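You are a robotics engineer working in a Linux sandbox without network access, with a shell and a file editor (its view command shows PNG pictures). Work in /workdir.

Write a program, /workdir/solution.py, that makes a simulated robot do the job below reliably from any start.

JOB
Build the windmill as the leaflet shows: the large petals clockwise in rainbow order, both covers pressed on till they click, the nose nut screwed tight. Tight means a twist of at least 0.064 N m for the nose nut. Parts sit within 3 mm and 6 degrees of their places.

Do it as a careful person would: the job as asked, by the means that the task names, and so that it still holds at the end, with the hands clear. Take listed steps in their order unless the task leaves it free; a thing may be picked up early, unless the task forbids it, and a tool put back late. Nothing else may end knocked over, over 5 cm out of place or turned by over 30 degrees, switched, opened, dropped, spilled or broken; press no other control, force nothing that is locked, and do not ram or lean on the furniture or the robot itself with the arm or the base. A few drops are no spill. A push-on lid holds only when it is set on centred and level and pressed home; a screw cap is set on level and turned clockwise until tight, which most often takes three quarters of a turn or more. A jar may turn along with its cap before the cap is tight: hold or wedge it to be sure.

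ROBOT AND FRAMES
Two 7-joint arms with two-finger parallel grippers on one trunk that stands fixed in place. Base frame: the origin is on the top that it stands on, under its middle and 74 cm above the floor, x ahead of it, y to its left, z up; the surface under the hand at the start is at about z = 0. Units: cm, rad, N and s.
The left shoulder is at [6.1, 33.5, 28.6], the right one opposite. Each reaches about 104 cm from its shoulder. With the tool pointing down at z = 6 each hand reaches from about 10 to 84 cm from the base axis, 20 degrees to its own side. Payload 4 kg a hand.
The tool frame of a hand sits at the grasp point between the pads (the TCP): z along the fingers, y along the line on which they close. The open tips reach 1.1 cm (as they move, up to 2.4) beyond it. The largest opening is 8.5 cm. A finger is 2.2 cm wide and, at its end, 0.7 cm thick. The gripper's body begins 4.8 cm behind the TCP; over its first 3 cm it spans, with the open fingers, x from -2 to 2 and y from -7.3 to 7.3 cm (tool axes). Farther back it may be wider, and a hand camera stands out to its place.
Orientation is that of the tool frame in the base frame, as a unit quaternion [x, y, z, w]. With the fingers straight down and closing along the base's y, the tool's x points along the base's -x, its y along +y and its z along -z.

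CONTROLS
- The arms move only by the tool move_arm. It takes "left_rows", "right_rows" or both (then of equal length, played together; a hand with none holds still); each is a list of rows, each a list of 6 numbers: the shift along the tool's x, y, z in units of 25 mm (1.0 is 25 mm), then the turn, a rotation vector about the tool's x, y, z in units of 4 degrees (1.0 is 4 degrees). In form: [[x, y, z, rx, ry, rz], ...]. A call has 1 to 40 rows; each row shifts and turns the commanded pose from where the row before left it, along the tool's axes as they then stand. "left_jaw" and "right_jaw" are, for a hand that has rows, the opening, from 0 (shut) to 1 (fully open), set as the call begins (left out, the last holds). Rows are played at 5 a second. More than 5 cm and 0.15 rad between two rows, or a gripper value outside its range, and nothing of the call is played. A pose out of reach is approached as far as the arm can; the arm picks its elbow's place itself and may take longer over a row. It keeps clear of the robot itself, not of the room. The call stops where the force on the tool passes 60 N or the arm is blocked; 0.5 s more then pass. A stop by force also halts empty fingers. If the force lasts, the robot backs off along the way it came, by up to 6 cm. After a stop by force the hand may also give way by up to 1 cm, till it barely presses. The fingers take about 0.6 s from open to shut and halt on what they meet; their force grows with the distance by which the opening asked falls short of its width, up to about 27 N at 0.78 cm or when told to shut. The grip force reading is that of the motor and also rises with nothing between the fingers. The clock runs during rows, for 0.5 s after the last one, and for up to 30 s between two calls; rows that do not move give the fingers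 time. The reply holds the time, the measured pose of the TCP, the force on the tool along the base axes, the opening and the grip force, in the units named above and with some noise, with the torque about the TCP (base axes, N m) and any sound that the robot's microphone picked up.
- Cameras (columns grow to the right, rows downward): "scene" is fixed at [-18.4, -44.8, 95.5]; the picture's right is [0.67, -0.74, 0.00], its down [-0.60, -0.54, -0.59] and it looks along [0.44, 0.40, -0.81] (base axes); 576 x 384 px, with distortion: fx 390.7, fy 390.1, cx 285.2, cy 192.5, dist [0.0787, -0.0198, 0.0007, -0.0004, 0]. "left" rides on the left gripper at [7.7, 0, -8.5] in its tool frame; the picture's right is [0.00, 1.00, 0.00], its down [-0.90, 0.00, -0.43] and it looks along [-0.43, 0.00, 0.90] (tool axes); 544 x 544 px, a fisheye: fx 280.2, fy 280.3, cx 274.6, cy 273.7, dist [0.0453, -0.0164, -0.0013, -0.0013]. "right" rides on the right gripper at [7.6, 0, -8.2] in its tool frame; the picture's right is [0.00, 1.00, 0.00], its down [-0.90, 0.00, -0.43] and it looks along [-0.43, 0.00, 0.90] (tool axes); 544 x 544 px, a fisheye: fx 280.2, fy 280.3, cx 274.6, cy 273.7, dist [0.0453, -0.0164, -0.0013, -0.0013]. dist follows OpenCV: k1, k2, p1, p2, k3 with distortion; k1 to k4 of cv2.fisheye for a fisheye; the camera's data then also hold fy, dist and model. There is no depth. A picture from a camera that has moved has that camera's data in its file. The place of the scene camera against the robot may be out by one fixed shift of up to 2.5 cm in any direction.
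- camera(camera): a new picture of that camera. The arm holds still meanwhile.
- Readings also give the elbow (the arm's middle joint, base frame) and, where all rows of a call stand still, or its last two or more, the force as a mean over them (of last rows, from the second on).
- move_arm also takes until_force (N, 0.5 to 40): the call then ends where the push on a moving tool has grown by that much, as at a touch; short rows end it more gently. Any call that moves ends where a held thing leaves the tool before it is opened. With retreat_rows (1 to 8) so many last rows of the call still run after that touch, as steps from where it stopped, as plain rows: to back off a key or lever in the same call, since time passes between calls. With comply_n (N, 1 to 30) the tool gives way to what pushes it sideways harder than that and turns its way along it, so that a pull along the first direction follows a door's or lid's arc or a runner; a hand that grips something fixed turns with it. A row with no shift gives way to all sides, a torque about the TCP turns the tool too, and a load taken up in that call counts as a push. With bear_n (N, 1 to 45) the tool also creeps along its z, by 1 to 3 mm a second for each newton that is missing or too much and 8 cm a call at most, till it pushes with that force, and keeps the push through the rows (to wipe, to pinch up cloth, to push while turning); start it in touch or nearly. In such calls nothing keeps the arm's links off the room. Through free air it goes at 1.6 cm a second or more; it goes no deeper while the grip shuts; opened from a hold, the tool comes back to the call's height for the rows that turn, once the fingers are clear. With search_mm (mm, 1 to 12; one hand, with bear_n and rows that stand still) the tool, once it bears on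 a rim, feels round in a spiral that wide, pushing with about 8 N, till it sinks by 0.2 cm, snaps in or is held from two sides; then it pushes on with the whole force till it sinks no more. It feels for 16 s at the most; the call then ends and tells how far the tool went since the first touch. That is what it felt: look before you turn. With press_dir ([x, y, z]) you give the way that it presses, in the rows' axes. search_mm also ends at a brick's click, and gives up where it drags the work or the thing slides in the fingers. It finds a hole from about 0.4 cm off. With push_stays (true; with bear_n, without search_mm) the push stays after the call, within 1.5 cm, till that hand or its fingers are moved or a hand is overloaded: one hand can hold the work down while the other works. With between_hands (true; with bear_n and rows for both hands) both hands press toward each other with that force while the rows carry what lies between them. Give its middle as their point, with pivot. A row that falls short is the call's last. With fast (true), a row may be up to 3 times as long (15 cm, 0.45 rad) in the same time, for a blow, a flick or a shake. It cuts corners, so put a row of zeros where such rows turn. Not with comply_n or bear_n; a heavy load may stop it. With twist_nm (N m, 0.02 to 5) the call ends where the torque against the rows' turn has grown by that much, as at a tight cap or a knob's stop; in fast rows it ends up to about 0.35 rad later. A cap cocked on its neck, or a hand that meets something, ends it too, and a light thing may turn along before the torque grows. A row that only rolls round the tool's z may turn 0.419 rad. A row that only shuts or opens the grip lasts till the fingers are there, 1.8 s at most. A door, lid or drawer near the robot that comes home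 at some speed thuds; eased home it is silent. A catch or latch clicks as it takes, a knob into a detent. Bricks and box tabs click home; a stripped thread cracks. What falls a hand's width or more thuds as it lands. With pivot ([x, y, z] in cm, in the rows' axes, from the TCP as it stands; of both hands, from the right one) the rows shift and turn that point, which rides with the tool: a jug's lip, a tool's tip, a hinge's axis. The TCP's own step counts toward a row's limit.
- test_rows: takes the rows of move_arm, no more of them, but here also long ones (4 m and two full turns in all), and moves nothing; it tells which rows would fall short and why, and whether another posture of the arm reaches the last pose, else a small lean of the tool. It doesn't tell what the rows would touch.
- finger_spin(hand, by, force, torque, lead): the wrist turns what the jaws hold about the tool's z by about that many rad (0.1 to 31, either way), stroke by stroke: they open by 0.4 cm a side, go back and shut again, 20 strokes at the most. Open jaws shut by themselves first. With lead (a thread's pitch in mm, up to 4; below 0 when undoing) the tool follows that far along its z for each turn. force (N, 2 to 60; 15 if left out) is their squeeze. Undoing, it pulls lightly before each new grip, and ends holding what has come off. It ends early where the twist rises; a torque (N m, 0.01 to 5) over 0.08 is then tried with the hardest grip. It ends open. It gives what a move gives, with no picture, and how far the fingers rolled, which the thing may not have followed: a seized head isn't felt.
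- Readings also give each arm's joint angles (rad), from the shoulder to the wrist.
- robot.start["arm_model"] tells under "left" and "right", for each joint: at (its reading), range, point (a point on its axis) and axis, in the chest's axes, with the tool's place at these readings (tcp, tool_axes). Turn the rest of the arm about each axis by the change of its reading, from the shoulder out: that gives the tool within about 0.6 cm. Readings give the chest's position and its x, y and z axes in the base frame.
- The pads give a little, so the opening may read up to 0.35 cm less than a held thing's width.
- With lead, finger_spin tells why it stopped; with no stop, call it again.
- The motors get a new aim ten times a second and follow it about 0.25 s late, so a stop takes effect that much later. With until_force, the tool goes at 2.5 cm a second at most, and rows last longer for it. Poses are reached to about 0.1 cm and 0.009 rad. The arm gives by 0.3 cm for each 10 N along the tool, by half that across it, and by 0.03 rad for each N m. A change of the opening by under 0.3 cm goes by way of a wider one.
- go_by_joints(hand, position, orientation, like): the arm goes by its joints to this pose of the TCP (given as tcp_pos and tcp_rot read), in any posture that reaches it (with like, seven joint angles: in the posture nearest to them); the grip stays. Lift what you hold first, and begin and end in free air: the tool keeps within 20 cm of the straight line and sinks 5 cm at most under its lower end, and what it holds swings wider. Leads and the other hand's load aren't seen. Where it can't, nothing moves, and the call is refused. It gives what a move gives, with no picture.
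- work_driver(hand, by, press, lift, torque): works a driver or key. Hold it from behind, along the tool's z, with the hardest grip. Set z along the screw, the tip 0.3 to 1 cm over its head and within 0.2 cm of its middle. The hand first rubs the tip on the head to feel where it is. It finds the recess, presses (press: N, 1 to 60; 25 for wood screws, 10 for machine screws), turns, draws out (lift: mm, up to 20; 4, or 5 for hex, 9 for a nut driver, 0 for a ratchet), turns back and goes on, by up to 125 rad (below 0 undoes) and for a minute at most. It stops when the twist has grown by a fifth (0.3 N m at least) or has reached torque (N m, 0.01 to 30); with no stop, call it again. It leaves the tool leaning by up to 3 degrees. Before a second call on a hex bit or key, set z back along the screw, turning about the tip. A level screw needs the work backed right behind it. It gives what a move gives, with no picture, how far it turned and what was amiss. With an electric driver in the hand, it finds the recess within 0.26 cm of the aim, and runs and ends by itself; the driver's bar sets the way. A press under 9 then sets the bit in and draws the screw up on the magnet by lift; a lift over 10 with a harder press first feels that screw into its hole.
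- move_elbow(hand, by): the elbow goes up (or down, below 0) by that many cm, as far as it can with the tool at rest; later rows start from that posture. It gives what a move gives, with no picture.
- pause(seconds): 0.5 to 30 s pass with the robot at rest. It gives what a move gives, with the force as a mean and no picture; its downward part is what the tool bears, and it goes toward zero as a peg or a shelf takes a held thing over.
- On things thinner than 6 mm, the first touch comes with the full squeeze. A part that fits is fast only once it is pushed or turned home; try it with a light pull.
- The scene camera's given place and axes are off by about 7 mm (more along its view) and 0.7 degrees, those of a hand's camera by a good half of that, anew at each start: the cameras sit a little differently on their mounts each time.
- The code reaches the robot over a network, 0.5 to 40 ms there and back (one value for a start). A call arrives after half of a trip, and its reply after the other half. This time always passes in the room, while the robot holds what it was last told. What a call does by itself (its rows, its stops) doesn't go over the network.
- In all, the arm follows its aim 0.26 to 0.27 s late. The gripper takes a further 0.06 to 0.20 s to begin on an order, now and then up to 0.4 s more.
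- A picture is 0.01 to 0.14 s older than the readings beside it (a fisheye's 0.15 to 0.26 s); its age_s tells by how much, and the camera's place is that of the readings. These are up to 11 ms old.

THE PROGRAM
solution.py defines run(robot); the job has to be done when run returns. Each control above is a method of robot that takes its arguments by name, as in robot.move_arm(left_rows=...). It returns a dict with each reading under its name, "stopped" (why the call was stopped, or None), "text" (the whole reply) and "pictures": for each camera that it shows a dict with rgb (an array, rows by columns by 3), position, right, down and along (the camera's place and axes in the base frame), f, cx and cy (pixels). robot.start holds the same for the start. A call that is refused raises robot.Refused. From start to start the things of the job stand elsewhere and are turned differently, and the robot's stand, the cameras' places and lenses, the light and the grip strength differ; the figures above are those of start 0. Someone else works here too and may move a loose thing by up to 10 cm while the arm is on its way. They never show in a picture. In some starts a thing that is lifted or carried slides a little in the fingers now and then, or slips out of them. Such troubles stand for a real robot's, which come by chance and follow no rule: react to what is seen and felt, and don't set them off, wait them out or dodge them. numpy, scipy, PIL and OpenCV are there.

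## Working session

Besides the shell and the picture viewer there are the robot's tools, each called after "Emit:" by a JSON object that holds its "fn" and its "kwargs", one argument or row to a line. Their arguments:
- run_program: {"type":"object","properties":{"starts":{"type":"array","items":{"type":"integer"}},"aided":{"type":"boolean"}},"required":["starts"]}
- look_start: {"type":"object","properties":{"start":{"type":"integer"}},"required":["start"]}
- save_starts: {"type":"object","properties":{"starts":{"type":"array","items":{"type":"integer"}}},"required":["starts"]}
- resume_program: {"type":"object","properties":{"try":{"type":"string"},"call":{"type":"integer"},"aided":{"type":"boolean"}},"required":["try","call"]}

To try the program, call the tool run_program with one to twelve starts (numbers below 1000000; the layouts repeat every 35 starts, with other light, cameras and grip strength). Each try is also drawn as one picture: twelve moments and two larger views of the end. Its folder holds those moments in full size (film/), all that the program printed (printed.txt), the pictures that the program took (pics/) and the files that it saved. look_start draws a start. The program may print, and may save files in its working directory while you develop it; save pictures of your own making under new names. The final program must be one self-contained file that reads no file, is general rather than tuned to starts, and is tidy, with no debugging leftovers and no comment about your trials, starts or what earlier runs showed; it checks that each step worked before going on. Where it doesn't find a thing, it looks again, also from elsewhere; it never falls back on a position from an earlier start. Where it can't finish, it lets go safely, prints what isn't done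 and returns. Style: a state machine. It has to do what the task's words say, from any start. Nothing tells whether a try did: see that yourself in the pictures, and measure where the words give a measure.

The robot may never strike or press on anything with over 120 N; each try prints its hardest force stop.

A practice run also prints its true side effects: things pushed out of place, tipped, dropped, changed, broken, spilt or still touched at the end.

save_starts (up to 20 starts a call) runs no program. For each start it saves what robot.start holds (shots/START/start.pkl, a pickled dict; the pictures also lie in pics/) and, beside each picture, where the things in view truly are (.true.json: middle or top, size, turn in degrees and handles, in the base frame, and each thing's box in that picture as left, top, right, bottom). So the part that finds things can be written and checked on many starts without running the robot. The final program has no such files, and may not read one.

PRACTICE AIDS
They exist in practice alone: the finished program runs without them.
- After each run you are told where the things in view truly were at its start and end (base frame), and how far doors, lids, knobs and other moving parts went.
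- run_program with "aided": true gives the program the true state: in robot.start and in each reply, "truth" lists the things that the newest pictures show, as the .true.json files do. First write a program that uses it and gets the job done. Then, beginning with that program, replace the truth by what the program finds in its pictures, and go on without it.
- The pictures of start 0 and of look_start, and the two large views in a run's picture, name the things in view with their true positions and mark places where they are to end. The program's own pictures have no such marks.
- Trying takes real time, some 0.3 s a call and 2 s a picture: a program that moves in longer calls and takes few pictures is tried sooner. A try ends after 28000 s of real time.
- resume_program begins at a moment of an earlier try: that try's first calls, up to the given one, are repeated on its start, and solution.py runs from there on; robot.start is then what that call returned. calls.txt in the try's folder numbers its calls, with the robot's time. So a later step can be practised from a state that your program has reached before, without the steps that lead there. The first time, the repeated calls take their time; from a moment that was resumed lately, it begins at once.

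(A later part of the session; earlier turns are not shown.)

```bash
cd /workdir && ls && wc -l src/* && cat build.py && cat harness.py && cat ed.py
```

```text
ba.py
build.py
dev.py
ed.py
ex1.py
ex2.py
ex3.py
ex4.py
ex_common.py
fake.py
fit0.py
harness.py
kin0.py
kin1.py
lib0.py
ortho.py
pics
planeview.py
runs
shots
solution.py
src
start0
summ.py
tmp
tools.py
    97 src/a_geom.py
   132 src/b_shape.py
   122 src/c_kit.py
   157 src/d_view.py
   215 src/e_fit.py
   227 src/f_find.py
   194 src/g_bench.py
   152 src/h_chain.py
   303 src/i_arm.py
   330 src/j_plan.py
   536 src/k_job.py
  2465 total
import glob,sys
parts=sorted(glob.glob('/workdir/src/*.py'))
extra=sys.argv[1:]
s=''.join(open(p).read() for p in parts+extra)
if not extra: s=''.join(l for l in s.splitlines(True) if not l.rstrip().endswith('#D'))
compile(s,'solution.py','exec'); open('/workdir/solution.py','w').write(s); print(len(s.splitlines()),'lines')


# ---- development harness ----
import resource,pickle,time,os,re,traceback
RESUMES=[('011_start16',386)]
_log=open('notes.txt','w'); _calls=[]
def note(*a): print('[%d %.0f]'%(len(_calls)+_base,next((c[2]['t'] for c in _calls[::-1] if 't' in c[2]),0)),*[re.sub(r'\s+',' ',re.sub(r'stopped in row (\d+).*as far along as the tool got',r'STOP\1',str(x))) for x in a],file=_log,flush=True)
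def extra(r): return [l for l in r['text'].split('\n') if not re.match(r'(t:|left_|right_|chest|head pan|truth|left joints allow|right joints allow)',l)]
_base=0
np.set_printoptions(precision=3,suppress=True,linewidth=190)
SHAPES={k:v for k,v in globals().items() if isinstance(v,Shape)}
def snapshot(job):
    b=job.bench; ix=b.parts.index; nm={id(v):k for k,v in SHAPES.items()}
    return dict(fx=[(t.name,nm[id(t.shape)],t.colour,t.pose) for t in b.fixtures],parts=[p.pose for p in b.parts],built=[ix(p) for p in b.built],
      sockets={ix(p):k for p,k in b.sockets.items()},last={ix(p):k for p,k in b.last_seen.items()},clear=[ix(p) for p in job.clear_of_rotor],top=job.room.rotor_top,
      part=ix(job.part) if job.part else None,arm=job.arms.index(job.arm) if job.arm else None,clearing=job.clearing,
      arms=[(a.camera.mount,a.load.pose if a.load else None,dict(vars(a.grip)) if a.grip else None) for a in job.arms])
def restore(job,d):
    b=job.bench
    b.fixtures=[Thing(n,SHAPES[s],c,p) for n,s,c,p in d['fx']]; b.axle,b.leaflet=b.fixtures[1:3]
    for p,q in zip(b.parts,d['parts']): b.place(p,q)
    b.built=[b.parts[i] for i in d['built']]; b.sockets={b.parts[i]:k for i,k in d['sockets'].items()}; b.last_seen={b.parts[i]:k for i,k in d['last'].items()}
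    job.clear_of_rotor={b.parts[i] for i in d['clear']}; job.room.rotor_top=d['top']; job.room.axle=b.foot; job.room.leaflet=b.leaflet.pose
    job.part=None if d['part'] is None else b.parts[d['part']]; job.arm=None if d['arm'] is None else job.arms[d['arm']]; job.clearing=d['clearing']
    for a,(m,l,g) in zip(job.arms,d['arms']):
        a.camera.mount=m; a.load=None if l is None else job.part.at(l); a.grip=g and Grip(**g)
def run(robot):
    global _base
    snaps={}
    class R:
        Refused=robot.Refused; start=robot.start
        def __getattr__(s,k):
            def f(**a):
                o=getattr(robot,k)(**a)
                _calls.append((k,a,{n:v for n,v in o.items() if n!='pictures'}))
                if k=='camera' and 'truth' in o: note('truth',[(t['name'][-9:],t['centre'][2],t['yaw'],t.get('tilt')) for t in o['truth'] if t['centre'][2]>7.5 and ('hub' in t['name'] or 'nut' in t['name'])])
                if k!='finger_spin' and [l for l in extra(o) if k!='camera' and not(a.get('until_force') and l.startswith('stopped') and 'changed by as much' in l)]: note('!',k,extra(o))
                return o
            return f
    state=State.SURVEY
    RESUME=None
    if robot.start['t']>1:
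        import glob
        for run_,n in RESUMES:
            o=pickle.load(open(f'/workdir/runs/{run_}/log.pkl','rb')); c=[c[2] for c in o['calls'][:n-o['base']] if 't' in c[2]][-1]
            if all(length(np.subtract(c[k],robot.start[k]))<.6 for k in('left_tcp_pos','right_tcp_pos')): RESUME=run_,n
        old=pickle.load(open(f'/workdir/runs/{RESUME[0]}/log.pkl','rb')); R.start=old['start']; _base=RESUME[1]
        job=Job(R()); name,d=old['snaps'][RESUME[1]]; restore(job,d); state=State[name]
        for a in job.arms: a.read(robot.start)
    else: job=Job(R())
    def watch(name):
        inner=getattr(job,name.lower())
        def outer():
            if name in('CHOOSE','DECIDE') and job.bench.fixtures: snaps.setdefault(len(_calls)+_base,(name,snapshot(job)))
            if name not in('CHOOSE','PICK','DECIDE','LET_GO'): note(name)
            if STOP(job,name): note('stop'); return None
            try: return inner()
            except Trouble as t: note('TROUBLE',t); raise
            except Exception: note(traceback.format_exc()); raise
        setattr(job,name.lower(),outer)
    for st in State: watch(st.name)
    def see(inner):
        def outer(arm):
            v=inner(arm)
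            if job.bench.fixtures: snaps[-len(_calls)-_base]=('LOOK',snapshot(job))
            return v
        return outer
    Arm.look=see(Arm.look)
    EXPERIMENT(job)
    t0=time.time()
    try: job.run(state)
    except Exception: note(traceback.format_exc()); print(traceback.format_exc()[-600:])
    finally:
        note('real %.0f cpu %.0f MB %d'%(time.time()-t0,time.process_time(),resource.getrusage(0).ru_maxrss/1000))
        pickle.dump(dict(start=R.start,calls=_calls,base=_base,snaps=snaps),open('log.pkl','wb'))
def STOP(job,name): return job.attempts[job.part]>=6 and name!='FINISH'
def EXPERIMENT(job):
    inner=job.tighten
    def tighten():
        st=inner(); a=job.arm
        for tq in (.1,.12,.15,.2,.25,.3,.4,.5):
            r=a.call("finger_spin",hand=a.side,by=1.5,force=20,torque=tq,lead=.8); note('X',tq,r['fingers rolled'],r['stopped'],r.get('heard'))
            if r.get('heard'): break
        return st
    job.tighten=tighten
def sub(f,a,b):
    s=open(f).read(); assert s.count(a)==1,(f,a,s.count(a)); open(f,'w').write(s.replace(a,b))
def span(f,a,b,new):
    s=open(f).read(); i=s.index(a); j=s.index(b,i) if b else len(s); open(f,'w').write(s[:i]+new+s[j:])
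```

```bash
cd /workdir && cat src/a_geom.py src/b_shape.py src/c_kit.py
```

```text
import collections
import contextlib
import copy
import enum
import itertools
import math
from dataclasses import dataclass
from functools import cached_property, lru_cache

import cv2
import numpy as np
from scipy.interpolate import CubicSpline
from scipy.spatial import ConvexHull, cKDTree
from scipy.spatial.distance import cdist
from scipy.spatial.transform import Rotation

# ----------------------------------------------------------------------------------------------
# Geometry. Lengths are in cm, angles in rad; a pose is a 4 x 4 matrix.
# ----------------------------------------------------------------------------------------------

rad = math.radians
X, Y, Z = np.eye(3)


def unit(v):
    return v / (np.linalg.norm(v, axis=-1, keepdims=True) + 1e-12)


def length(v):
    return np.linalg.norm(v, axis=-1)


def wrap(angle, period=2 * np.pi):
    return (angle + period / 2) % period - period / 2


def pose(position=(0, 0, 0), rotation=None):
    t = np.eye(4)
    t[:3, 3] = position
    if rotation is not None:
        t[:3, :3] = rotation
    return t


def shift(x=0.0, y=0.0, z=0.0):
    return pose((x, y, z))


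def turn(vector):
    return pose(rotation=cv2.Rodrigues(np.asarray(vector, float))[0])


def turn_vector(t):
    return Rotation.from_matrix(t[..., :3, :3]).as_rotvec()


def inverse(t):
    out = np.zeros_like(t)
    out[..., :3, :3] = np.swapaxes(t[..., :3, :3], -1, -2)
    out[..., :3, 3] = -np.einsum("...ji,...j->...i", t[..., :3, :3], t[..., :3, 3])
    out[..., 3, 3] = 1
    return out


def apply(t, points):
    return np.asarray(points, float) @ t[:3, :3].T + t[:3, 3]


def twist(six):
    """The pose made of a shift (first three) and a rotation vector (last three)."""
    return shift(*six[:3]) @ turn(six[3:])


def untwist(t):
    return np.r_[t[:3, 3], turn_vector(t)]


def gap(a, b):
    """Distance and angle between two poses."""
    six = untwist(inverse(a) @ b)
    return length(six[:3]), length(six[3:])


def moved(t, vector):
    """The pose shifted along the base axes."""
    return pose(vector) @ t


def yaw_of(t):
    return math.atan2(t[1, 0] - t[0, 1], t[0, 0] + t[1, 1])


def tilt_of(t):
    return math.acos(np.clip(t[2, 2], -1, 1))


DOWN = turn(np.pi * Y)


# ----------------------------------------------------------------------------------------------
# Shapes: unions of convex solids, with the edges that a camera can see on them
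# ----------------------------------------------------------------------------------------------

def box(x, y, z):
    return np.array(list(itertools.product(x, y, z)), float)


def circle(radius, z, n=32):
    a = np.arange(n) * 2 * np.pi / n
    return np.c_[radius * np.cos(a), radius * np.sin(a), np.full(n, z)]


def drum(*rings, n=32):
    """A round solid through rings given as (radius, height)."""
    return np.concatenate([circle(r, z, n) for r, z in rings])


def oblong(x, y, z):
    return np.array([[x[0], y[0], z], [x[1], y[0], z], [x[1], y[1], z], [x[0], y[1], z]], float)


def ring_normal(ring):
    return unit(np.cross(ring - ring.mean(0), np.roll(ring, -1, 0) - ring.mean(0)).sum(0))


def slabs(ring):
    """Flat, convex solids that stand for a thin blade with this outline: two for its neck, one for the rest."""
    normal, count = ring_normal(ring), len(ring)
    for a, b in ((0, 3), (3, 6), (6, count // 2)):
        piece = ring[np.r_[a:b + 1, count - 1 - b:count - a]]
        flat = piece - np.outer((piece - piece.mean(0)) @ normal, normal)
        yield np.r_[flat + 0.05 * normal, flat - 0.05 * normal]


def hull_edges(hull):
    """The edges of a convex solid as (from, to, one face's normal, the other's, outward, sharp)."""
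    for i, (face, near) in enumerate(zip(hull.simplices, hull.neighbors)):
        for k in range(3):
            n1, n2 = hull.equations[i, :3], hull.equations[near[k], :3]
            if near[k] > i and n1 @ n2 < 0.9999:
                yield hull.points[face[k - 1]], hull.points[face[k - 2]], n1, n2, unit(n1 + n2), n1 @ n2 < 0.5


def ring_edges(ring, is_blade):
    """The same for the outline of a blade or of a hole."""
    normal = ring_normal(ring)
    for a, b in zip(ring, np.roll(ring, -1, 0)):
        out = unit(np.cross(b - a, normal))
        yield (a, b, normal, -normal, out, True) if is_blade else (a, b, normal, normal, -out, True)


class Shape:
    """solids: convex point sets. rims: outlines of holes. blades: outlines of thin sheets.

    sectors: how often it repeats round its axis. rests: pitch and roll, in degrees, as it lies on a table.
    Its lookalikes are the turns that leave a blade's outline as it is."""

    def __init__(self, solids, rims=(), blades=(), spacing=0.14, sectors=None, rests=((0, 0), (0, 90), (0, 180))):
        self.rests = [turn(Y * rad(pitch)) @ turn(X * rad(roll)) for pitch, roll in rests]
        self.solids, self.blades = list(solids), list(blades)
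        self.phases = np.arange(0, 2 * np.pi / sectors - 1e-6, rad(10)) if sectors else [0.0]
        self.hulls = [ConvexHull(s) for s in self.solids + [s for b in blades for s in slabs(b)]]
        planes = [np.unique(h.equations.round(5), axis=0) for h in self.hulls]
        self.planes = np.concatenate(planes)
        self.first_plane = np.cumsum([0] + [len(p) for p in planes[:-1]])
        edges = [list(hull_edges(h)) for h in self.hulls[:len(solids)]]
        edges += [list(ring_edges(r, False)) for r in rims] + [list(ring_edges(b, True)) for b in blades]
        owner = np.repeat(np.arange(len(edges)), [len(group) for group in edges])
        a, b, n1, n2, outward, sharp = (np.array(column) for column in zip(*itertools.chain(*edges)))
        counts = np.maximum(1, np.round(length(b - a) / spacing)).astype(int)
        which = np.repeat(np.arange(len(a)), counts)
        along = np.concatenate([(np.arange(c) + 0.5) / c for c in counts])
        self.points = a[which] + (b - a)[which] * along[:, None]
        self.tangents, self.normals = unit(b - a)[which], (n1[which], n2[which])
        self.outward, self.sharp = outward[which], sharp[which]
        self.frames = [np.r_[s, self.points[owner[which] == k]] for k, s in enumerate(self.solids)]
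        corners = np.concatenate(self.solids + self.blades)
        self.corners = corners[ConvexHull(corners).vertices]
        self.middle = (corners.min(0) + corners.max(0)) / 2
        self.radius = length(corners - self.middle).max()
        centres = [blade.mean(0) for blade in blades]
        self.lookalikes = [pose(c) @ turn(X * np.pi) @ pose(-c) for c in centres]

    def hits(self, eye, points, short=0.0):
        """Whether the lines from the eye to the points, less a last bit, pass through the shape."""
        far, rays = length(points - eye), unit(points - eye)
        near = length(np.cross(rays, self.middle - eye)) < self.radius
        out = np.zeros(len(points), bool)
        if near.any():
            slope = rays[near] @ self.planes[:, :3].T
            slope[np.abs(slope) < 1e-9] = 1e-9
            at = -(self.planes[:, :3] @ eye + self.planes[:, 3] + 0.012) / slope
            enter = np.maximum.reduceat(np.where(slope < 0, at, 0), self.first_plane, axis=1)
            leave = np.minimum.reduceat(np.where(slope > 0, at, 1e9), self.first_plane, axis=1)
            out[near] = ((enter < leave) & (enter < (far[near] - short)[:, None])).any(1)
        return out

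    def distances(self, points):
        """A lower bound on the distance from each point to the shape, below zero inside it."""
        heights = points @ self.planes[:, :3].T + self.planes[:, 3]
        return np.maximum.reduceat(heights, self.first_plane, axis=-1).min(-1)

    def _scatter(self, count):
        """Random points on the outer surface, each with its normal times the area that it stands for."""
        triangles = np.concatenate([h.points[h.simplices] for h in self.hulls])
        normals = np.concatenate([h.equations[:, :3] for h in self.hulls])
        areas = length(np.cross(triangles[:, 1] - triangles[:, 0], triangles[:, 2] - triangles[:, 0])) / 2
        random = np.random.default_rng(0)
        which = random.choice(len(areas), count, p=areas / areas.sum())
        points = np.einsum("nk,nkd->nd", random.dirichlet(np.ones(3), count), triangles[which])
        outer = self.distances(points + 0.02 * normals[which]) > 0
        return points[outer], normals[which][outer] * areas.sum() / count

    @cached_property
    def skin(self):
        """Evenly spread surface points, with their normals times the areas that they stand for."""
        points, normals = self._scatter(6000)
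        chosen, nearest = [0], length(points - points[0])
        while len(chosen) < 170:
            chosen.append(nearest.argmax())
            nearest = np.minimum(nearest, length(points - points[chosen[-1]]))
        areas = np.bincount(cKDTree(points[chosen]).query(points)[1], length(normals))
        return points[chosen].astype(np.float32), (unit(normals[chosen]) * areas[:, None]).astype(np.float32)

    @cached_property
    def cloud(self):
        """Points all over the surface, about 3 mm apart, those on edges first."""
        points = np.concatenate(self.solids + [self.points, self._scatter(12000)[0]])
        return points[np.unique(np.floor(points / 0.3), axis=0, return_index=True)[1]]


# ----------------------------------------------------------------------------------------------
# The kit, the things around it and the gripper
# ----------------------------------------------------------------------------------------------

BORE = 0.39
AXLE_TOP, AXLE_SHOULDER, AXLE_FOOT = 15.28, 14.24, 2.6
SOCKET_TOP, BOSS_TOP, SPIGOT_TOP = 1.98, 3.5, 4.05
PEG_LENGTH, HEAD_TOP, HEAD_LENGTH, HEAD_WIDTH = 1.71, 1.44, 1.56, 1.17
MOUTH = oblong((-0.645, 0.645), (-0.445, 0.445), 0)


def socket_poses(count, radius):
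    return [turn(Z * 2 * np.pi * k / count) @ shift(radius, 0, SOCKET_TOP) for k in range(count)]


def hub_shape(radius, sockets):
    solids = [drum((radius, 0), (radius, 0.3), n=48), drum((1.1, 0.3), (1.1, BOSS_TOP)),
              drum((0.6, BOSS_TOP), (0.6, SPIGOT_TOP), n=24)]
    solids += [apply(s, box((-0.93, 0.93), (-0.73, 0.73), (0.3 - SOCKET_TOP, 0))) for s in sockets]
    rims = [circle(BORE, SPIGOT_TOP, 16)] + [apply(s, MOUTH) for s in sockets]
    return Shape(solids, rims, sectors=len(sockets))


def cover_shape(radius):
    return Shape([drum((radius, 0), (radius, 0.3), n=48), drum((1.18, 0.3), (1.18, 1.5))], [circle(BORE, 1.5, 16)])


def petal_shape(root, span, height, pitch, widths, bulges, rests):
    """A head with a peg under it, and a pitched blade along x."""
    x = root + span * np.array([0, .05, .12, .2, .3, .42, .54, .66, .77, .86, .93, .975, 1])
    half = np.c_[x, np.r_[widths, 0], bulges]
    knots = np.r_[half, half[-2::-1] * [1, -1, 1]]
    run = np.r_[0, np.cumsum(length(np.diff(knots, axis=0)))]
    outline = CubicSpline(run, knots)(np.interp(np.arange(0, len(run) - 0.99, 1 / 3), np.arange(len(run)), run))
    head = box((-HEAD_LENGTH / 2, HEAD_LENGTH / 2), (-HEAD_WIDTH / 2, HEAD_WIDTH / 2), (0, HEAD_TOP))
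    peg = np.r_[box((-0.6, 0.6), (-0.39, 0.39), (0.15 - PEG_LENGTH, 0)),
                oblong((-0.48, 0.48), (-0.27, 0.27), -PEG_LENGTH)]
    return Shape([head, peg], blades=[apply(shift(z=height) @ turn(X * pitch), outline)], rests=rests)


def rack_shape(half, spacing):
    sockets = [shift(k * spacing, 0, 2.45) @ turn(Z * np.pi / 2) for k in (-1, 0, 1)]
    solids = [box((-half, half), (-1.38, 1.38), (0, 0.73))]
    solids += [apply(s, box((-1.135, 1.135), (-0.91, 0.91), (-1.72, 0))) for s in sockets]
    return Shape(solids, rims=[apply(s, MOUTH) for s in sockets], spacing=0.2)


LARGE_SOCKETS, SMALL_SOCKETS = socket_poses(6, 3.2), socket_poses(3, 2.3)
COLLAR = Shape([drum((0.9, 0), (0.9, 1.4))], [circle(BORE, 1.4, 16)])
LARGE_HUB, SMALL_HUB = hub_shape(4.4, LARGE_SOCKETS), hub_shape(3.5, SMALL_SOCKETS)
SOCKETS = {LARGE_HUB: LARGE_SOCKETS, SMALL_HUB: SMALL_SOCKETS}
COVERS = LARGE_COVER, SMALL_COVER = cover_shape(4.0), cover_shape(3.1)
NUT = Shape([drum((1.3, 0), (1.3, 1.03)), drum((1.17, 1.03), (1.17, 1.69), (1.06, 1.8))])
LARGE_PETAL = petal_shape(
    0.786, 9.095, 0.866, 0.493, [.56, .66, 1.115, 1.756, 2.494, 3.246, 3.75, 3.884, 3.553, 2.861, 1.96, 1.047],
    [-.07, -.083, -.077, -.045, .016, .091, .145, .158, .121, .051, -.02, -.083, -.115],
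    [(12, -37), (5, 152), (-23, 90), (-25, -115)])
SMALL_PETAL = petal_shape(
    0.65, 5.06, 0.8, -0.5, [.32, .515, .66, 1.008, 1.462, 1.895, 2.218, 2.31, 2.118, 1.715, 1.175, .62],
    [-.03, -.05, -.013, -.014, .016, .065, .08, .086, .07, .054, .007, -.02, -.022],
    [(-13, 81), (-15, 147), (-19, -90), (0, -168), (0, -132)])

AXLE = Shape([drum((0.35, AXLE_FOOT), (0.35, AXLE_SHOULDER), n=16),
              drum((0.25, AXLE_SHOULDER), (0.25, AXLE_TOP), n=16)])
CRADLE = Shape([
    box((-2.6, 17), (-3.47, 3.47), (0, 0.58)), box((-2.18, 3.39), (-2.2, 2.2), (0.58, 2.39)),
    box((-1.2, 2.3), (-1.2, 1.2), (0.58, AXLE_FOOT)),
    apply(shift(z=1.65) @ turn(Y * np.pi / 2), drum((0.5, 2.3), (0.5, 25), (0.1, 27.3), n=16)),
    box((12, 14.5), (0.64, 1.74), (0.58, 2.1)), box((12, 14.5), (-1.74, -0.64), (0.58, 2.1))], spacing=0.25)
LARGE_RACK, SMALL_RACK = rack_shape(10.08, 8.5), rack_shape(7.5, 6.0)
LEAFLET = Shape([np.r_[oblong((-9.65, 9.65), (-21, 21), 0), oblong((-0.1, 0.1), (-21, 21), 26.5)]], spacing=0.7)
ROTOR = Shape([drum((13.3, 4.7), (13.3, 9.0)), drum((8.2, 9.0), (8.2, AXLE_TOP))], spacing=0.4)
MAST = Shape([drum((5.1, 0), (5.1, 5.5), n=16), box((-12, 7), (-3.4, 3.4), (5.5, 9.5)),
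              apply(shift(-2), drum((2.2, 9.5), (2.2, 30), n=12))], spacing=1)
PLINTH = Shape([drum((4.8, 0), (4.8, 24), n=16)], spacing=1)

FULL_OPENING = 8.5


def finger_reach(opening):
    """How far the fingertips reach beyond the TCP."""
    return math.sqrt(5.75 ** 2 - (opening / 2 - 0.57) ** 2) - 3.33


def link(half_width, *joints):
    """A flat link around joints given as (y, z, radius)."""
    a = np.arange(8) * np.pi / 4
    return np.array([[x, y + r * np.cos(t), z + r * np.sin(t)]
                     for x in (-half_width, half_width) for y, z, r in joints for t in a])


@lru_cache(maxsize=None)
def _gripper(opening):
    y, tip = opening / 2, finger_reach(opening)
    knuckle, heel = np.array([y + 0.75, tip - 4.45]), np.array([y + 2.55, tip - 5.1])
    root = np.array([1.32, -7.75])
    crank = 0.8 * (1 - opening / FULL_OPENING) - 0.12
    driver = np.array([3.06 + 3.17 * math.cos(crank), -8.35 + 3.17 * math.sin(crank)])
    finger = [box((-1.1, 1.1), (y, y + 0.7), (tip - 3.75, tip)),
              np.r_[box((-0.8, 0.8), (y + 0.7, y + 1.3), (tip - 3.75, tip - 1.0)),
                    oblong((-0.8, 0.8), (y + 0.7, y + 1.0), tip - 0.55)],
              link(1.1, (*knuckle, 0.6), (*heel, 0.5)),
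              np.r_[link(1.5, (*knuckle, 0.6)), link(1.95, (*(0.7 * knuckle + 0.3 * root), 0.55), (*root, 0.6))],
              link(1.35, (*heel, 0.55), (*driver, 0.6)), link(0.7, (3.06, -8.35, 0.6), (*driver, 0.6))]
    body = [np.r_[oblong((-1.5, 1.5), (-2.1, 2.1), -4.8), oblong((-1.5, 1.5), (-3.8, 3.8), -8),
                  circle(3.75, -10.2, 16)],
            drum((3.75, -15), (3.75, -10.2), n=16), box((-5.3, -2.8), (-2.1, 2.1), (-11.7, -8.2))]
    behind = [apply(shift(7.9, 0, -9.7) @ turn(-Y * rad(25.5)), box((-1.3, 1.3), (-1.5, 1.5), (-1.2, 1.3))),
              np.r_[box((3.4, 3.6), (-0.6, 0.6), (-12.8, -11.6)), box((6.8, 7), (-0.6, 0.6), (-11, -9.8))],
              box((3.5, 7.6), (-4.6, 4.6), (-17, -13.8)), drum((4.4, -24), (4.4, -15), n=12)]
    seen = finger + [s * [1, -1, 1] for s in finger] + body
    return Shape(seen, spacing=0.3), Shape(seen + behind, spacing=9)


def gripper_in_view(opening):
    return _gripper(round(min(max(opening, 0), FULL_OPENING), 1))[0]


def gripper_bulk(opening):
    return _gripper(round(min(max(opening, 0), FULL_OPENING), 1))[1]
```

```bash
cd /workdir && cat src/d_view.py src/e_fit.py
```

```text
# ----------------------------------------------------------------------------------------------
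# Pictures
# ----------------------------------------------------------------------------------------------

CAMERA_AXES = turn(-Y * rad(25.5)) @ turn(Z * np.pi / 2)

COLOURS = WOOD, GLARE, BROWN, WHITE, BLACK, RED, ORANGE, YELLOW, GREEN, TEAL, BLUE, PURPLE = range(12)
# Each colour as a line in the plane of log(red / green) and log(blue / green), both taken against the wood.
TINTS = {WOOD: ((0.06, -0.14), (-0.1, 0.24)), WHITE: ((-0.2, 0.39), (-0.3, 0.52)),
         RED: ((0.35, 0.42), (1.05, 0.3)), ORANGE: ((0.25, 0.02), (0.45, -0.8)),
         YELLOW: ((-0.14, -0.33), (-0.08, -1.6)), GREEN: ((-0.65, 0.0), (-1.1, -0.6)),
         TEAL: ((-0.62, 0.42), (-1.7, 0.33)), BLUE: ((-0.5, 0.8), (-1.1, 1.05)), PURPLE: ((0.0, 0.85), (0.3, 1.35))}
AKIN = {WHITE: (WHITE, BLACK, GLARE), BLACK: (BLACK, BROWN, WHITE), BROWN: (BROWN, BLACK),
        YELLOW: (YELLOW, GLARE), ORANGE: (ORANGE, GLARE)}


@lru_cache(maxsize=None)
def tint_table():
    """The nearest colour for tints from -2 to 2, in hundredths."""
    stretch = np.array([1.4, 1.0])
    grid = (np.stack(np.mgrid[0:401, 0:401], -1) / 100 - 2) * stretch
    distances = []
    for a, b in np.array(list(TINTS.values())) * stretch:
        along = np.clip((grid - a) @ (b - a) / ((b - a) @ (b - a)), 0, 1)
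        distances.append(length(grid - a - along[..., None] * (b - a)))
    return np.array(list(TINTS), np.uint8)[np.argmin(distances, 0)]


def tool_pose(reply, side):
    return pose(reply[side + "_tcp_pos"], Rotation.from_quat(reply[side + "_tcp_rot"]).as_matrix())


class Camera:
    """A fisheye hand camera: its lens, and where it sits on the tool."""

    def __init__(self, reply, side):
        picture = reply["pictures"][side]
        self.side = side
        self.focal = np.array([picture["f"], picture["fy"]])
        self.centre = np.array([picture["cx"], picture["cy"]])
        self.lens = np.asarray(picture["dist"], float)[:4]
        self.size = np.array(np.shape(picture["rgb"])[1::-1])
        self.mount = moved(CAMERA_AXES, apply(inverse(tool_pose(reply, side)), picture["position"]))
        self.wood = np.median(np.asarray(picture["rgb"])[40:290, 90:454].reshape(-1, 3), 0)
        self.grid = np.stack(np.meshgrid(*map(np.arange, self.size)), -1)

    def _stretch(self, angle):
        return 1 + angle ** 2 * np.polyval(self.lens[::-1], angle ** 2)

    def pixels(self, local):
        side = np.hypot(local[..., 0], local[..., 1]) + 1e-9
        angle = np.minimum(np.arctan2(side, local[..., 2]), 1.45)
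        return local[..., :2] * (angle * self._stretch(angle) / side)[..., None] * self.focal + self.centre

    def rays(self, pixels):
        flat = (np.asarray(pixels, float) - self.centre) / self.focal
        bent = length(flat) + 1e-9
        angle = bent
        for _ in range(6):
            angle = bent / self._stretch(angle)
        return np.concatenate([flat * (np.sin(angle) / bent)[..., None], np.cos(angle)[..., None]], -1)

    def inside(self, pixels, border=4):
        square = ((pixels > border) & (pixels < self.size - border)).all(-1)
        return square & (length((pixels - self.centre) / self.focal) < 1.13)


class View:
    """One picture, with the pose of the tool that carried the camera."""

    def __init__(self, reply, camera):
        picture = reply["pictures"][camera.side]
        u, _, vt = np.linalg.svd(np.array([picture["right"], picture["down"], picture["along"]], float).T)
        self.camera = camera
        self.tool = pose(reply[camera.side + "_tcp_pos"], u @ vt @ CAMERA_AXES[:3, :3].T)
        self.opening = reply[camera.side + "_gripper_width"]
        self.rgb = np.asarray(picture["rgb"])
        self.masks = {}

    @property
    def pose(self):
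        return self.tool @ self.camera.mount

    @property
    def eye(self):
        return self.pose[:3, 3]

    @cached_property
    def smooth(self):
        return cv2.GaussianBlur(self.rgb.astype(np.float32), (0, 0), 0.6)

    @cached_property
    def colours(self):
        logs = np.log((self.smooth + 8) / (self.camera.wood + 8))
        tint = np.clip(np.round((logs[..., ::2] - logs[..., 1:2] + 2) * 100), 0, 400).astype(int)
        colours = tint_table()[tint[..., 0], tint[..., 1]]
        colours[(colours == WOOD) & (logs[..., 1] < -0.2) & (tint[..., 1] > 208)] = BROWN
        colours[(colours == WHITE) & (logs[..., 1] < -0.35)] = BLACK
        wooden = colours == WOOD
        if wooden.any():
            colours[wooden & (logs[..., 1] > np.percentile(logs[wooden, 1], 70) + 0.25)] = GLARE
        return colours

    def showing(self, colour):
        """The pixels that may belong to a thing of this colour."""
        return np.isin(COLOURS, AKIN.get(colour, colour))[self.colours]

    def silhouette(self, shape, place, grow=0):
        mask = np.zeros(self.rgb.shape[:2], np.uint8)
        outlines = [self.pixels(apply(place, blade)) for blade in shape.blades]
        outlines += [cv2.convexHull(self.pixels(apply(place, f)).astype(np.float32))[:, 0] for f in shape.frames]
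        for outline in outlines:
            cv2.fillPoly(mask, [np.round(outline * 8).astype(np.int32)], 1, shift=3)
        return grown(mask, grow)

    def covered(self, things):
        """The pixels that these things take up."""
        mask = np.zeros(self.rgb.shape[:2], bool)
        for thing in things:
            key = thing.shape, thing.pose.round(1).tobytes()
            if key not in self.masks:
                self.masks[key] = self.silhouette(thing.shape, thing.pose, 1)
            mask |= self.masks[key]
        return mask

    @cached_property
    def blind(self):
        """The pixels outside the lens or on the camera's own gripper."""
        return self.silhouette(gripper_in_view(self.opening), self.tool, 3) | ~self.camera.inside(self.camera.grid)

    def pixels(self, points):
        return self.camera.pixels(apply(inverse(self.pose), points))

    def rays(self, pixels):
        return self.camera.rays(pixels) @ self.pose[:3, :3].T

    def on_level(self, pixels, z):
        rays, eye = self.rays(pixels), self.eye
        return eye + rays * ((z - eye[2]) / np.minimum(rays[..., 2], -1e-3))[..., None]


def sample(image, pixels):
    flat = pixels.reshape(len(pixels), -1, 2).astype(np.float32)
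    out = cv2.remap(image, flat[..., 0], flat[..., 1], cv2.INTER_LINEAR, borderMode=cv2.BORDER_REPLICATE)
    return out.reshape(pixels.shape[:-1] + image.shape[2:])


def lookup(image, pixels):
    at = np.clip(np.round(pixels).astype(int), 0, np.array(image.shape[1::-1]) - 1)
    return image[at[..., 1], at[..., 0]]


def grown(mask, by):
    disc = cv2.getStructuringElement(cv2.MORPH_ELLIPSE, (2 * abs(by) + 1,) * 2)
    return (cv2.dilate if by > 0 else cv2.erode)(mask.astype(np.uint8), disc) > 0


# ----------------------------------------------------------------------------------------------
# Fitting shapes to pictures
# ----------------------------------------------------------------------------------------------

@dataclass(eq=False)
class Thing:
    name: str
    shape: Shape
    colour: int | None
    pose: np.ndarray | None = None

    @property
    def middle(self):
        return apply(self.pose, self.shape.middle)

    @property
    def cloud(self):
        return apply(self.pose, self.shape.cloud)

    def at(self, place):
        return Thing(self.name, self.shape, self.colour, place)

    def distances(self, points):
        return self.shape.distances(apply(inverse(self.pose), points))


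# How far a fit may stray from its first guess: three shifts and three turns.
FREE = np.array([1, 1, 1, 0.3, 0.3, 0.3])
STANDING = np.array([1, 1, 1e-4, 1e-5, 1e-5, 0.3])
SPINNING = np.array([0.02, 0.02, 0.03, 0.002, 0.002, 0.3])
HELD = np.array([0.2, 0.03, 0.008, 0.01, 0.1, 0.01])
SLIPPED = np.array([0.6, 0.06, 0.6, 0.05, 0.3, 0.05])


def visible_edges(thing, view, others):
    """Which edge points of a thing the view shows, and which of those lie on an outline."""
    shape, eye = thing.shape, apply(inverse(thing.pose), view.eye)
    facing = [(unit(eye - shape.points) * n).sum(1) for n in shape.normals]
    outline = facing[0] * facing[1] < 0
    edge_on = shape.sharp & (np.abs(facing).sum(0) < 0.2)
    chosen = np.flatnonzero(outline & ~edge_on | shape.sharp & (np.minimum(*facing) > 0.2))
    points = apply(thing.pose, shape.points[chosen])
    shown = ~lookup(view.blind, view.pixels(points))
    for other in [thing, *others]:
        back = inverse(other.pose)
        shown[shown] = ~other.shape.hits(apply(back, view.eye), apply(back, points[shown]), 0.1)
    return chosen[shown], outline[chosen[shown]]


def find_edges(thing, view, others, reach):
    """Searches across each visible edge. Gives the points, their image normals, offsets and weights."""
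    chosen, outline = visible_edges(thing, view, others)
    points = apply(thing.pose, thing.shape.points[chosen])
    if not len(points):
        return points, np.zeros((0, 2)), np.zeros(0), np.zeros(0)
    axes, pixels = thing.pose[:3, :3].T, view.pixels(points)
    along = unit(view.pixels(points + 0.01 * thing.shape.tangents[chosen] @ axes) - pixels)
    across = along[:, ::-1] * [-1, 1]
    outward = view.pixels(points + 0.01 * thing.shape.outward[chosen] @ axes) - pixels
    across *= np.where((across * outward).sum(1) < 0, -1, 1)[:, None]
    steps = np.arange(-reach - 1, reach + 1.01, 0.5)
    line = pixels[:, None] + across[:, None] * steps[:, None]
    profile = sum(sample(view.smooth, line + k * along[:, None]) for k in (-1, 0, 1)) / 3
    change, steps = profile[:, 2:] - profile[:, :-2], steps[1:-1]
    if thing.colour not in (None, BLACK, BROWN):
        shade = unit(profile[:, 1:-1])
        shadow = shade * (change * shade).sum(-1, keepdims=True)
        change = np.where(outline[:, None, None], 2 * change - 1.3 * shadow, change)
    strength = length(change)
    peaks = (strength[:, 1:-1] >= strength[:, 2:]) & (strength[:, 1:-1] > strength[:, :-2])
    merit = peaks * strength[:, 1:-1] * np.exp(-0.5 * (steps[1:-1] / (0.7 * reach)) ** 2)
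    if thing.colour is not None:
        own = view.showing(thing.colour)
        merit *= lookup(own, line[:, 2:-2] - 1.5 * across[:, None]) | lookup(own, line[:, 2:-2] - 3 * across[:, None])
    rows, best = np.arange(len(points)), merit.argmax(1) + 1
    before, top, after = (strength[rows, best + k] for k in (-1, 0, 1))
    offsets = steps[best] + np.clip(0.25 * (before - after) / np.minimum(before - 2 * top + after, -1e-6), -0.5, 0.5)
    return points, across, offsets, np.clip((top - 2) / 10, 0, 1) * (merit.max(1) > 0)


def edge_equations(thing, view, others, reach, axes):
    """Rows that tie small moves of the thing along some axes, and of the camera's mount, to the offsets seen."""
    points, across, offsets, weights = find_edges(thing, view, others, reach)
    pixels = view.pixels(points)
    slopes = np.stack([((view.pixels(points + 1e-4 * e) - pixels) * across).sum(1) / 1e-4 for e in np.eye(3)], 1)
    rows = []
    for frame, sign in ((axes, 1), (view.pose, -1)):
        local = slopes @ frame[:3, :3] * sign
        rows += [local, np.cross(apply(inverse(frame), points), local)]
    spacing = min(1.0, 20 / length(view.eye - thing.middle))
    return np.concatenate(rows, 1), offsets, weights * spacing / (1 + (offsets / (reach / 4)) ** 2)


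def refine(thing, views, others=(), slack=FREE, axes=None, reaches=(5, 4, 3, 2, 2, 1.6)):
    """The thing, moved so that its edges lie on those in the views. The slack is along its own axes or the given."""
    axes = thing.pose if axes is None else axes
    held, change = inverse(axes) @ thing.pose, np.eye(4)
    for reach in reaches:
        normal = np.diag(1 / slack ** 2)
        wanted = -normal @ untwist(change)
        for view in views:
            rows, offsets, weights = edge_equations(thing, view, others, reach, axes @ change)
            normal = normal + rows[:, :6].T @ (rows[:, :6] * weights[:, None])
            wanted = wanted + rows[:, :6].T @ (offsets * weights)
        change = change @ twist(np.linalg.solve(normal, wanted))
        thing = thing.at(axes @ change @ held)
    return thing


def support(thing, views, others=()):
    """The share of the thing's visible edges that the views bear out, and how many were looked at."""
    found = [find_edges(thing, view, others, 2.0)[2:] for view in views]
    offsets, weights = (np.concatenate(column) for column in zip(*found))
    return (np.minimum(2 * weights, 1) * np.exp(-(offsets / 1.1) ** 2)).sum() / max(len(offsets), 1), len(offsets)


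def adjust_mounts(things, slacks, views, reach):
    """One step that moves the things and the cameras' mounts together onto the edges in all views."""
    cameras = list(dict.fromkeys(view.camera for view in views))
    normal = np.diag(1 / np.concatenate(slacks + [np.array([0.1] * 3 + [0.01] * 3)] * len(cameras)) ** 2)
    wanted = np.zeros(len(normal))
    for k, thing in enumerate(things):
        near = [t for t in things if t is not thing and length(t.middle - thing.middle) < 14 + t.shape.radius]
        for view in views:
            rows, offsets, weights = edge_equations(thing, view, near, reach, thing.pose)
            at = np.r_[6 * k + np.arange(6), 6 * (len(things) + cameras.index(view.camera)) + np.arange(6)]
            normal[np.ix_(at, at)] += rows.T @ (rows * weights[:, None])
            wanted[at] += rows.T @ (offsets * weights)
    steps = np.linalg.solve(normal, wanted).reshape(-1, 6)
    for thing, step in zip(things, steps):
        thing.pose = thing.pose @ twist(step)
    for camera, step in zip(cameras, steps[len(things):]):
        camera.mount = camera.mount @ twist(step)


def mount_from_fingers(view):
    """A first correction of the camera's place: the shift that lays the gripper's outline on its picture."""
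    shape = gripper_in_view(view.opening)
    gripper = Thing("gripper", shape, None, view.tool)
    light = np.log(view.smooth[..., 0] + 12)
    for span, width in ((1.8, 8), (0.6, 4), (0.2, 2), (0.07, 1.5)):
        to_camera = inverse(view.camera.mount)
        pixels = view.camera.pixels(apply(to_camera, shape.points))
        mask = view.silhouette(shape, gripper.pose).astype(np.float32)
        slope = np.stack(np.gradient(cv2.GaussianBlur(mask, (0, 0), 2))[::-1], -1)
        rim = lookup(grown(mask, 1) & ~grown(mask, -1), pixels) & view.camera.inside(pixels, 25) & (pixels[:, 1] < 490)
        outward = -unit(lookup(slope, pixels[rim]))
        shifts = np.array(list(itertools.product(np.linspace(-span, span, 13), repeat=3)))
        moved_rim = view.camera.pixels(apply(to_camera, shape.points[rim]) - shifts[:, None])
        blurred = cv2.GaussianBlur(light, (0, 0), width / 2)
        contrast = sample(blurred, moved_rim + width * outward) - sample(blurred, moved_rim - width * outward)
        view.camera.mount = view.camera.mount @ pose(shifts[np.clip(contrast, -0.3, 1).mean(1).argmax()])


class Window:
    """A small, undistorted cut from a map of evidence, looking at one spot."""

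    SIZE = 96

    def __init__(self, view, evidence, spot, radius):
        ahead = unit(spot - view.eye)
        right = unit(np.cross(view.pose[:3, 1], ahead))
        self.axes = np.array([right, np.cross(ahead, right), ahead], np.float32)
        self.eye = view.eye.astype(np.float32)
        self.focal = self.SIZE / 2 / min(radius / length(spot - view.eye), 1.5)
        flat = (np.stack(np.meshgrid(*[np.arange(self.SIZE)] * 2), -1) - self.SIZE / 2) / self.focal
        rays = np.concatenate([flat, np.ones_like(flat[..., :1])], -1) @ self.axes
        self.evidence = cv2.GaussianBlur(sample(evidence, view.pixels(view.eye + rays)), (0, 0), 0.9)

    def scores(self, shape, poses):
        """For each pose, the evidence summed over the area that the shape would cover."""
        points, normals = shape.skin
        turns = self.axes @ poses[:, :3, :3].astype(np.float32)
        local = turns @ points.T + ((poses[:, :3, 3].astype(np.float32) - self.eye) @ self.axes.T)[..., None]
        scale = np.float32(self.focal) / np.maximum(local[:, 2], 1)
        seen = cv2.remap(self.evidence, local[:, 0] * scale + self.SIZE / 2, local[:, 1] * scale + self.SIZE / 2,
                         cv2.INTER_LINEAR, borderValue=-0.5)
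        return (seen * np.abs(turns[:, 2] @ normals.T)).sum(1) / 2


def jiggled(shape, poses, distance, angle, random):
    """The poses, shifted and turned at random about the shape's middle."""
    size = random.random((len(poses), 1)) + 0.2
    out = poses.copy()
    turns = Rotation.from_rotvec(random.normal(size=(len(poses), 3)) * angle * size).as_matrix()
    out[:, :3, :3] = turns @ poses[:, :3, :3]
    out[:, :3, 3] += (poses - out)[:, :3, :3] @ shape.middle + random.normal(size=(len(poses), 3)) * distance * size
    return out


def lowest_point(shape, poses):
    return (poses[..., 2, :3] @ shape.corners.T).min(-1) + poses[..., 2, 3]


def climb(shape, poses, score, settle, rounds):
    """Improves the best of many poses side by side, and gives the distinct ones, best first."""
    random = np.random.default_rng(1)
    scores = score(poses)
    for keep, tries, scale in rounds:
        order = np.argsort(-scores)[:keep]
        poses, scores = poses[order], scores[order]
        distance, angle = scale * (0.15 + 0.07 * shape.radius), 0.25 * scale
        rivals = settle(jiggled(shape, np.repeat(poses, tries, 0), distance, angle, random))
        marks = score(rivals).reshape(-1, tries)
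        better = marks.max(1) > scores
        poses[better] = rivals[np.arange(len(poses)) * tries + marks.argmax(1)][better]
        scores = np.maximum(scores, marks.max(1))
    distinct = []
    for candidate in poses[np.argsort(-scores)]:
        corners = apply(candidate, shape.corners)
        if all(cKDTree(apply(d, shape.corners)).query(corners)[0].max() > 0.3 + 0.1 * shape.radius for d in distinct):
            distinct.append(candidate)
    return distinct
```

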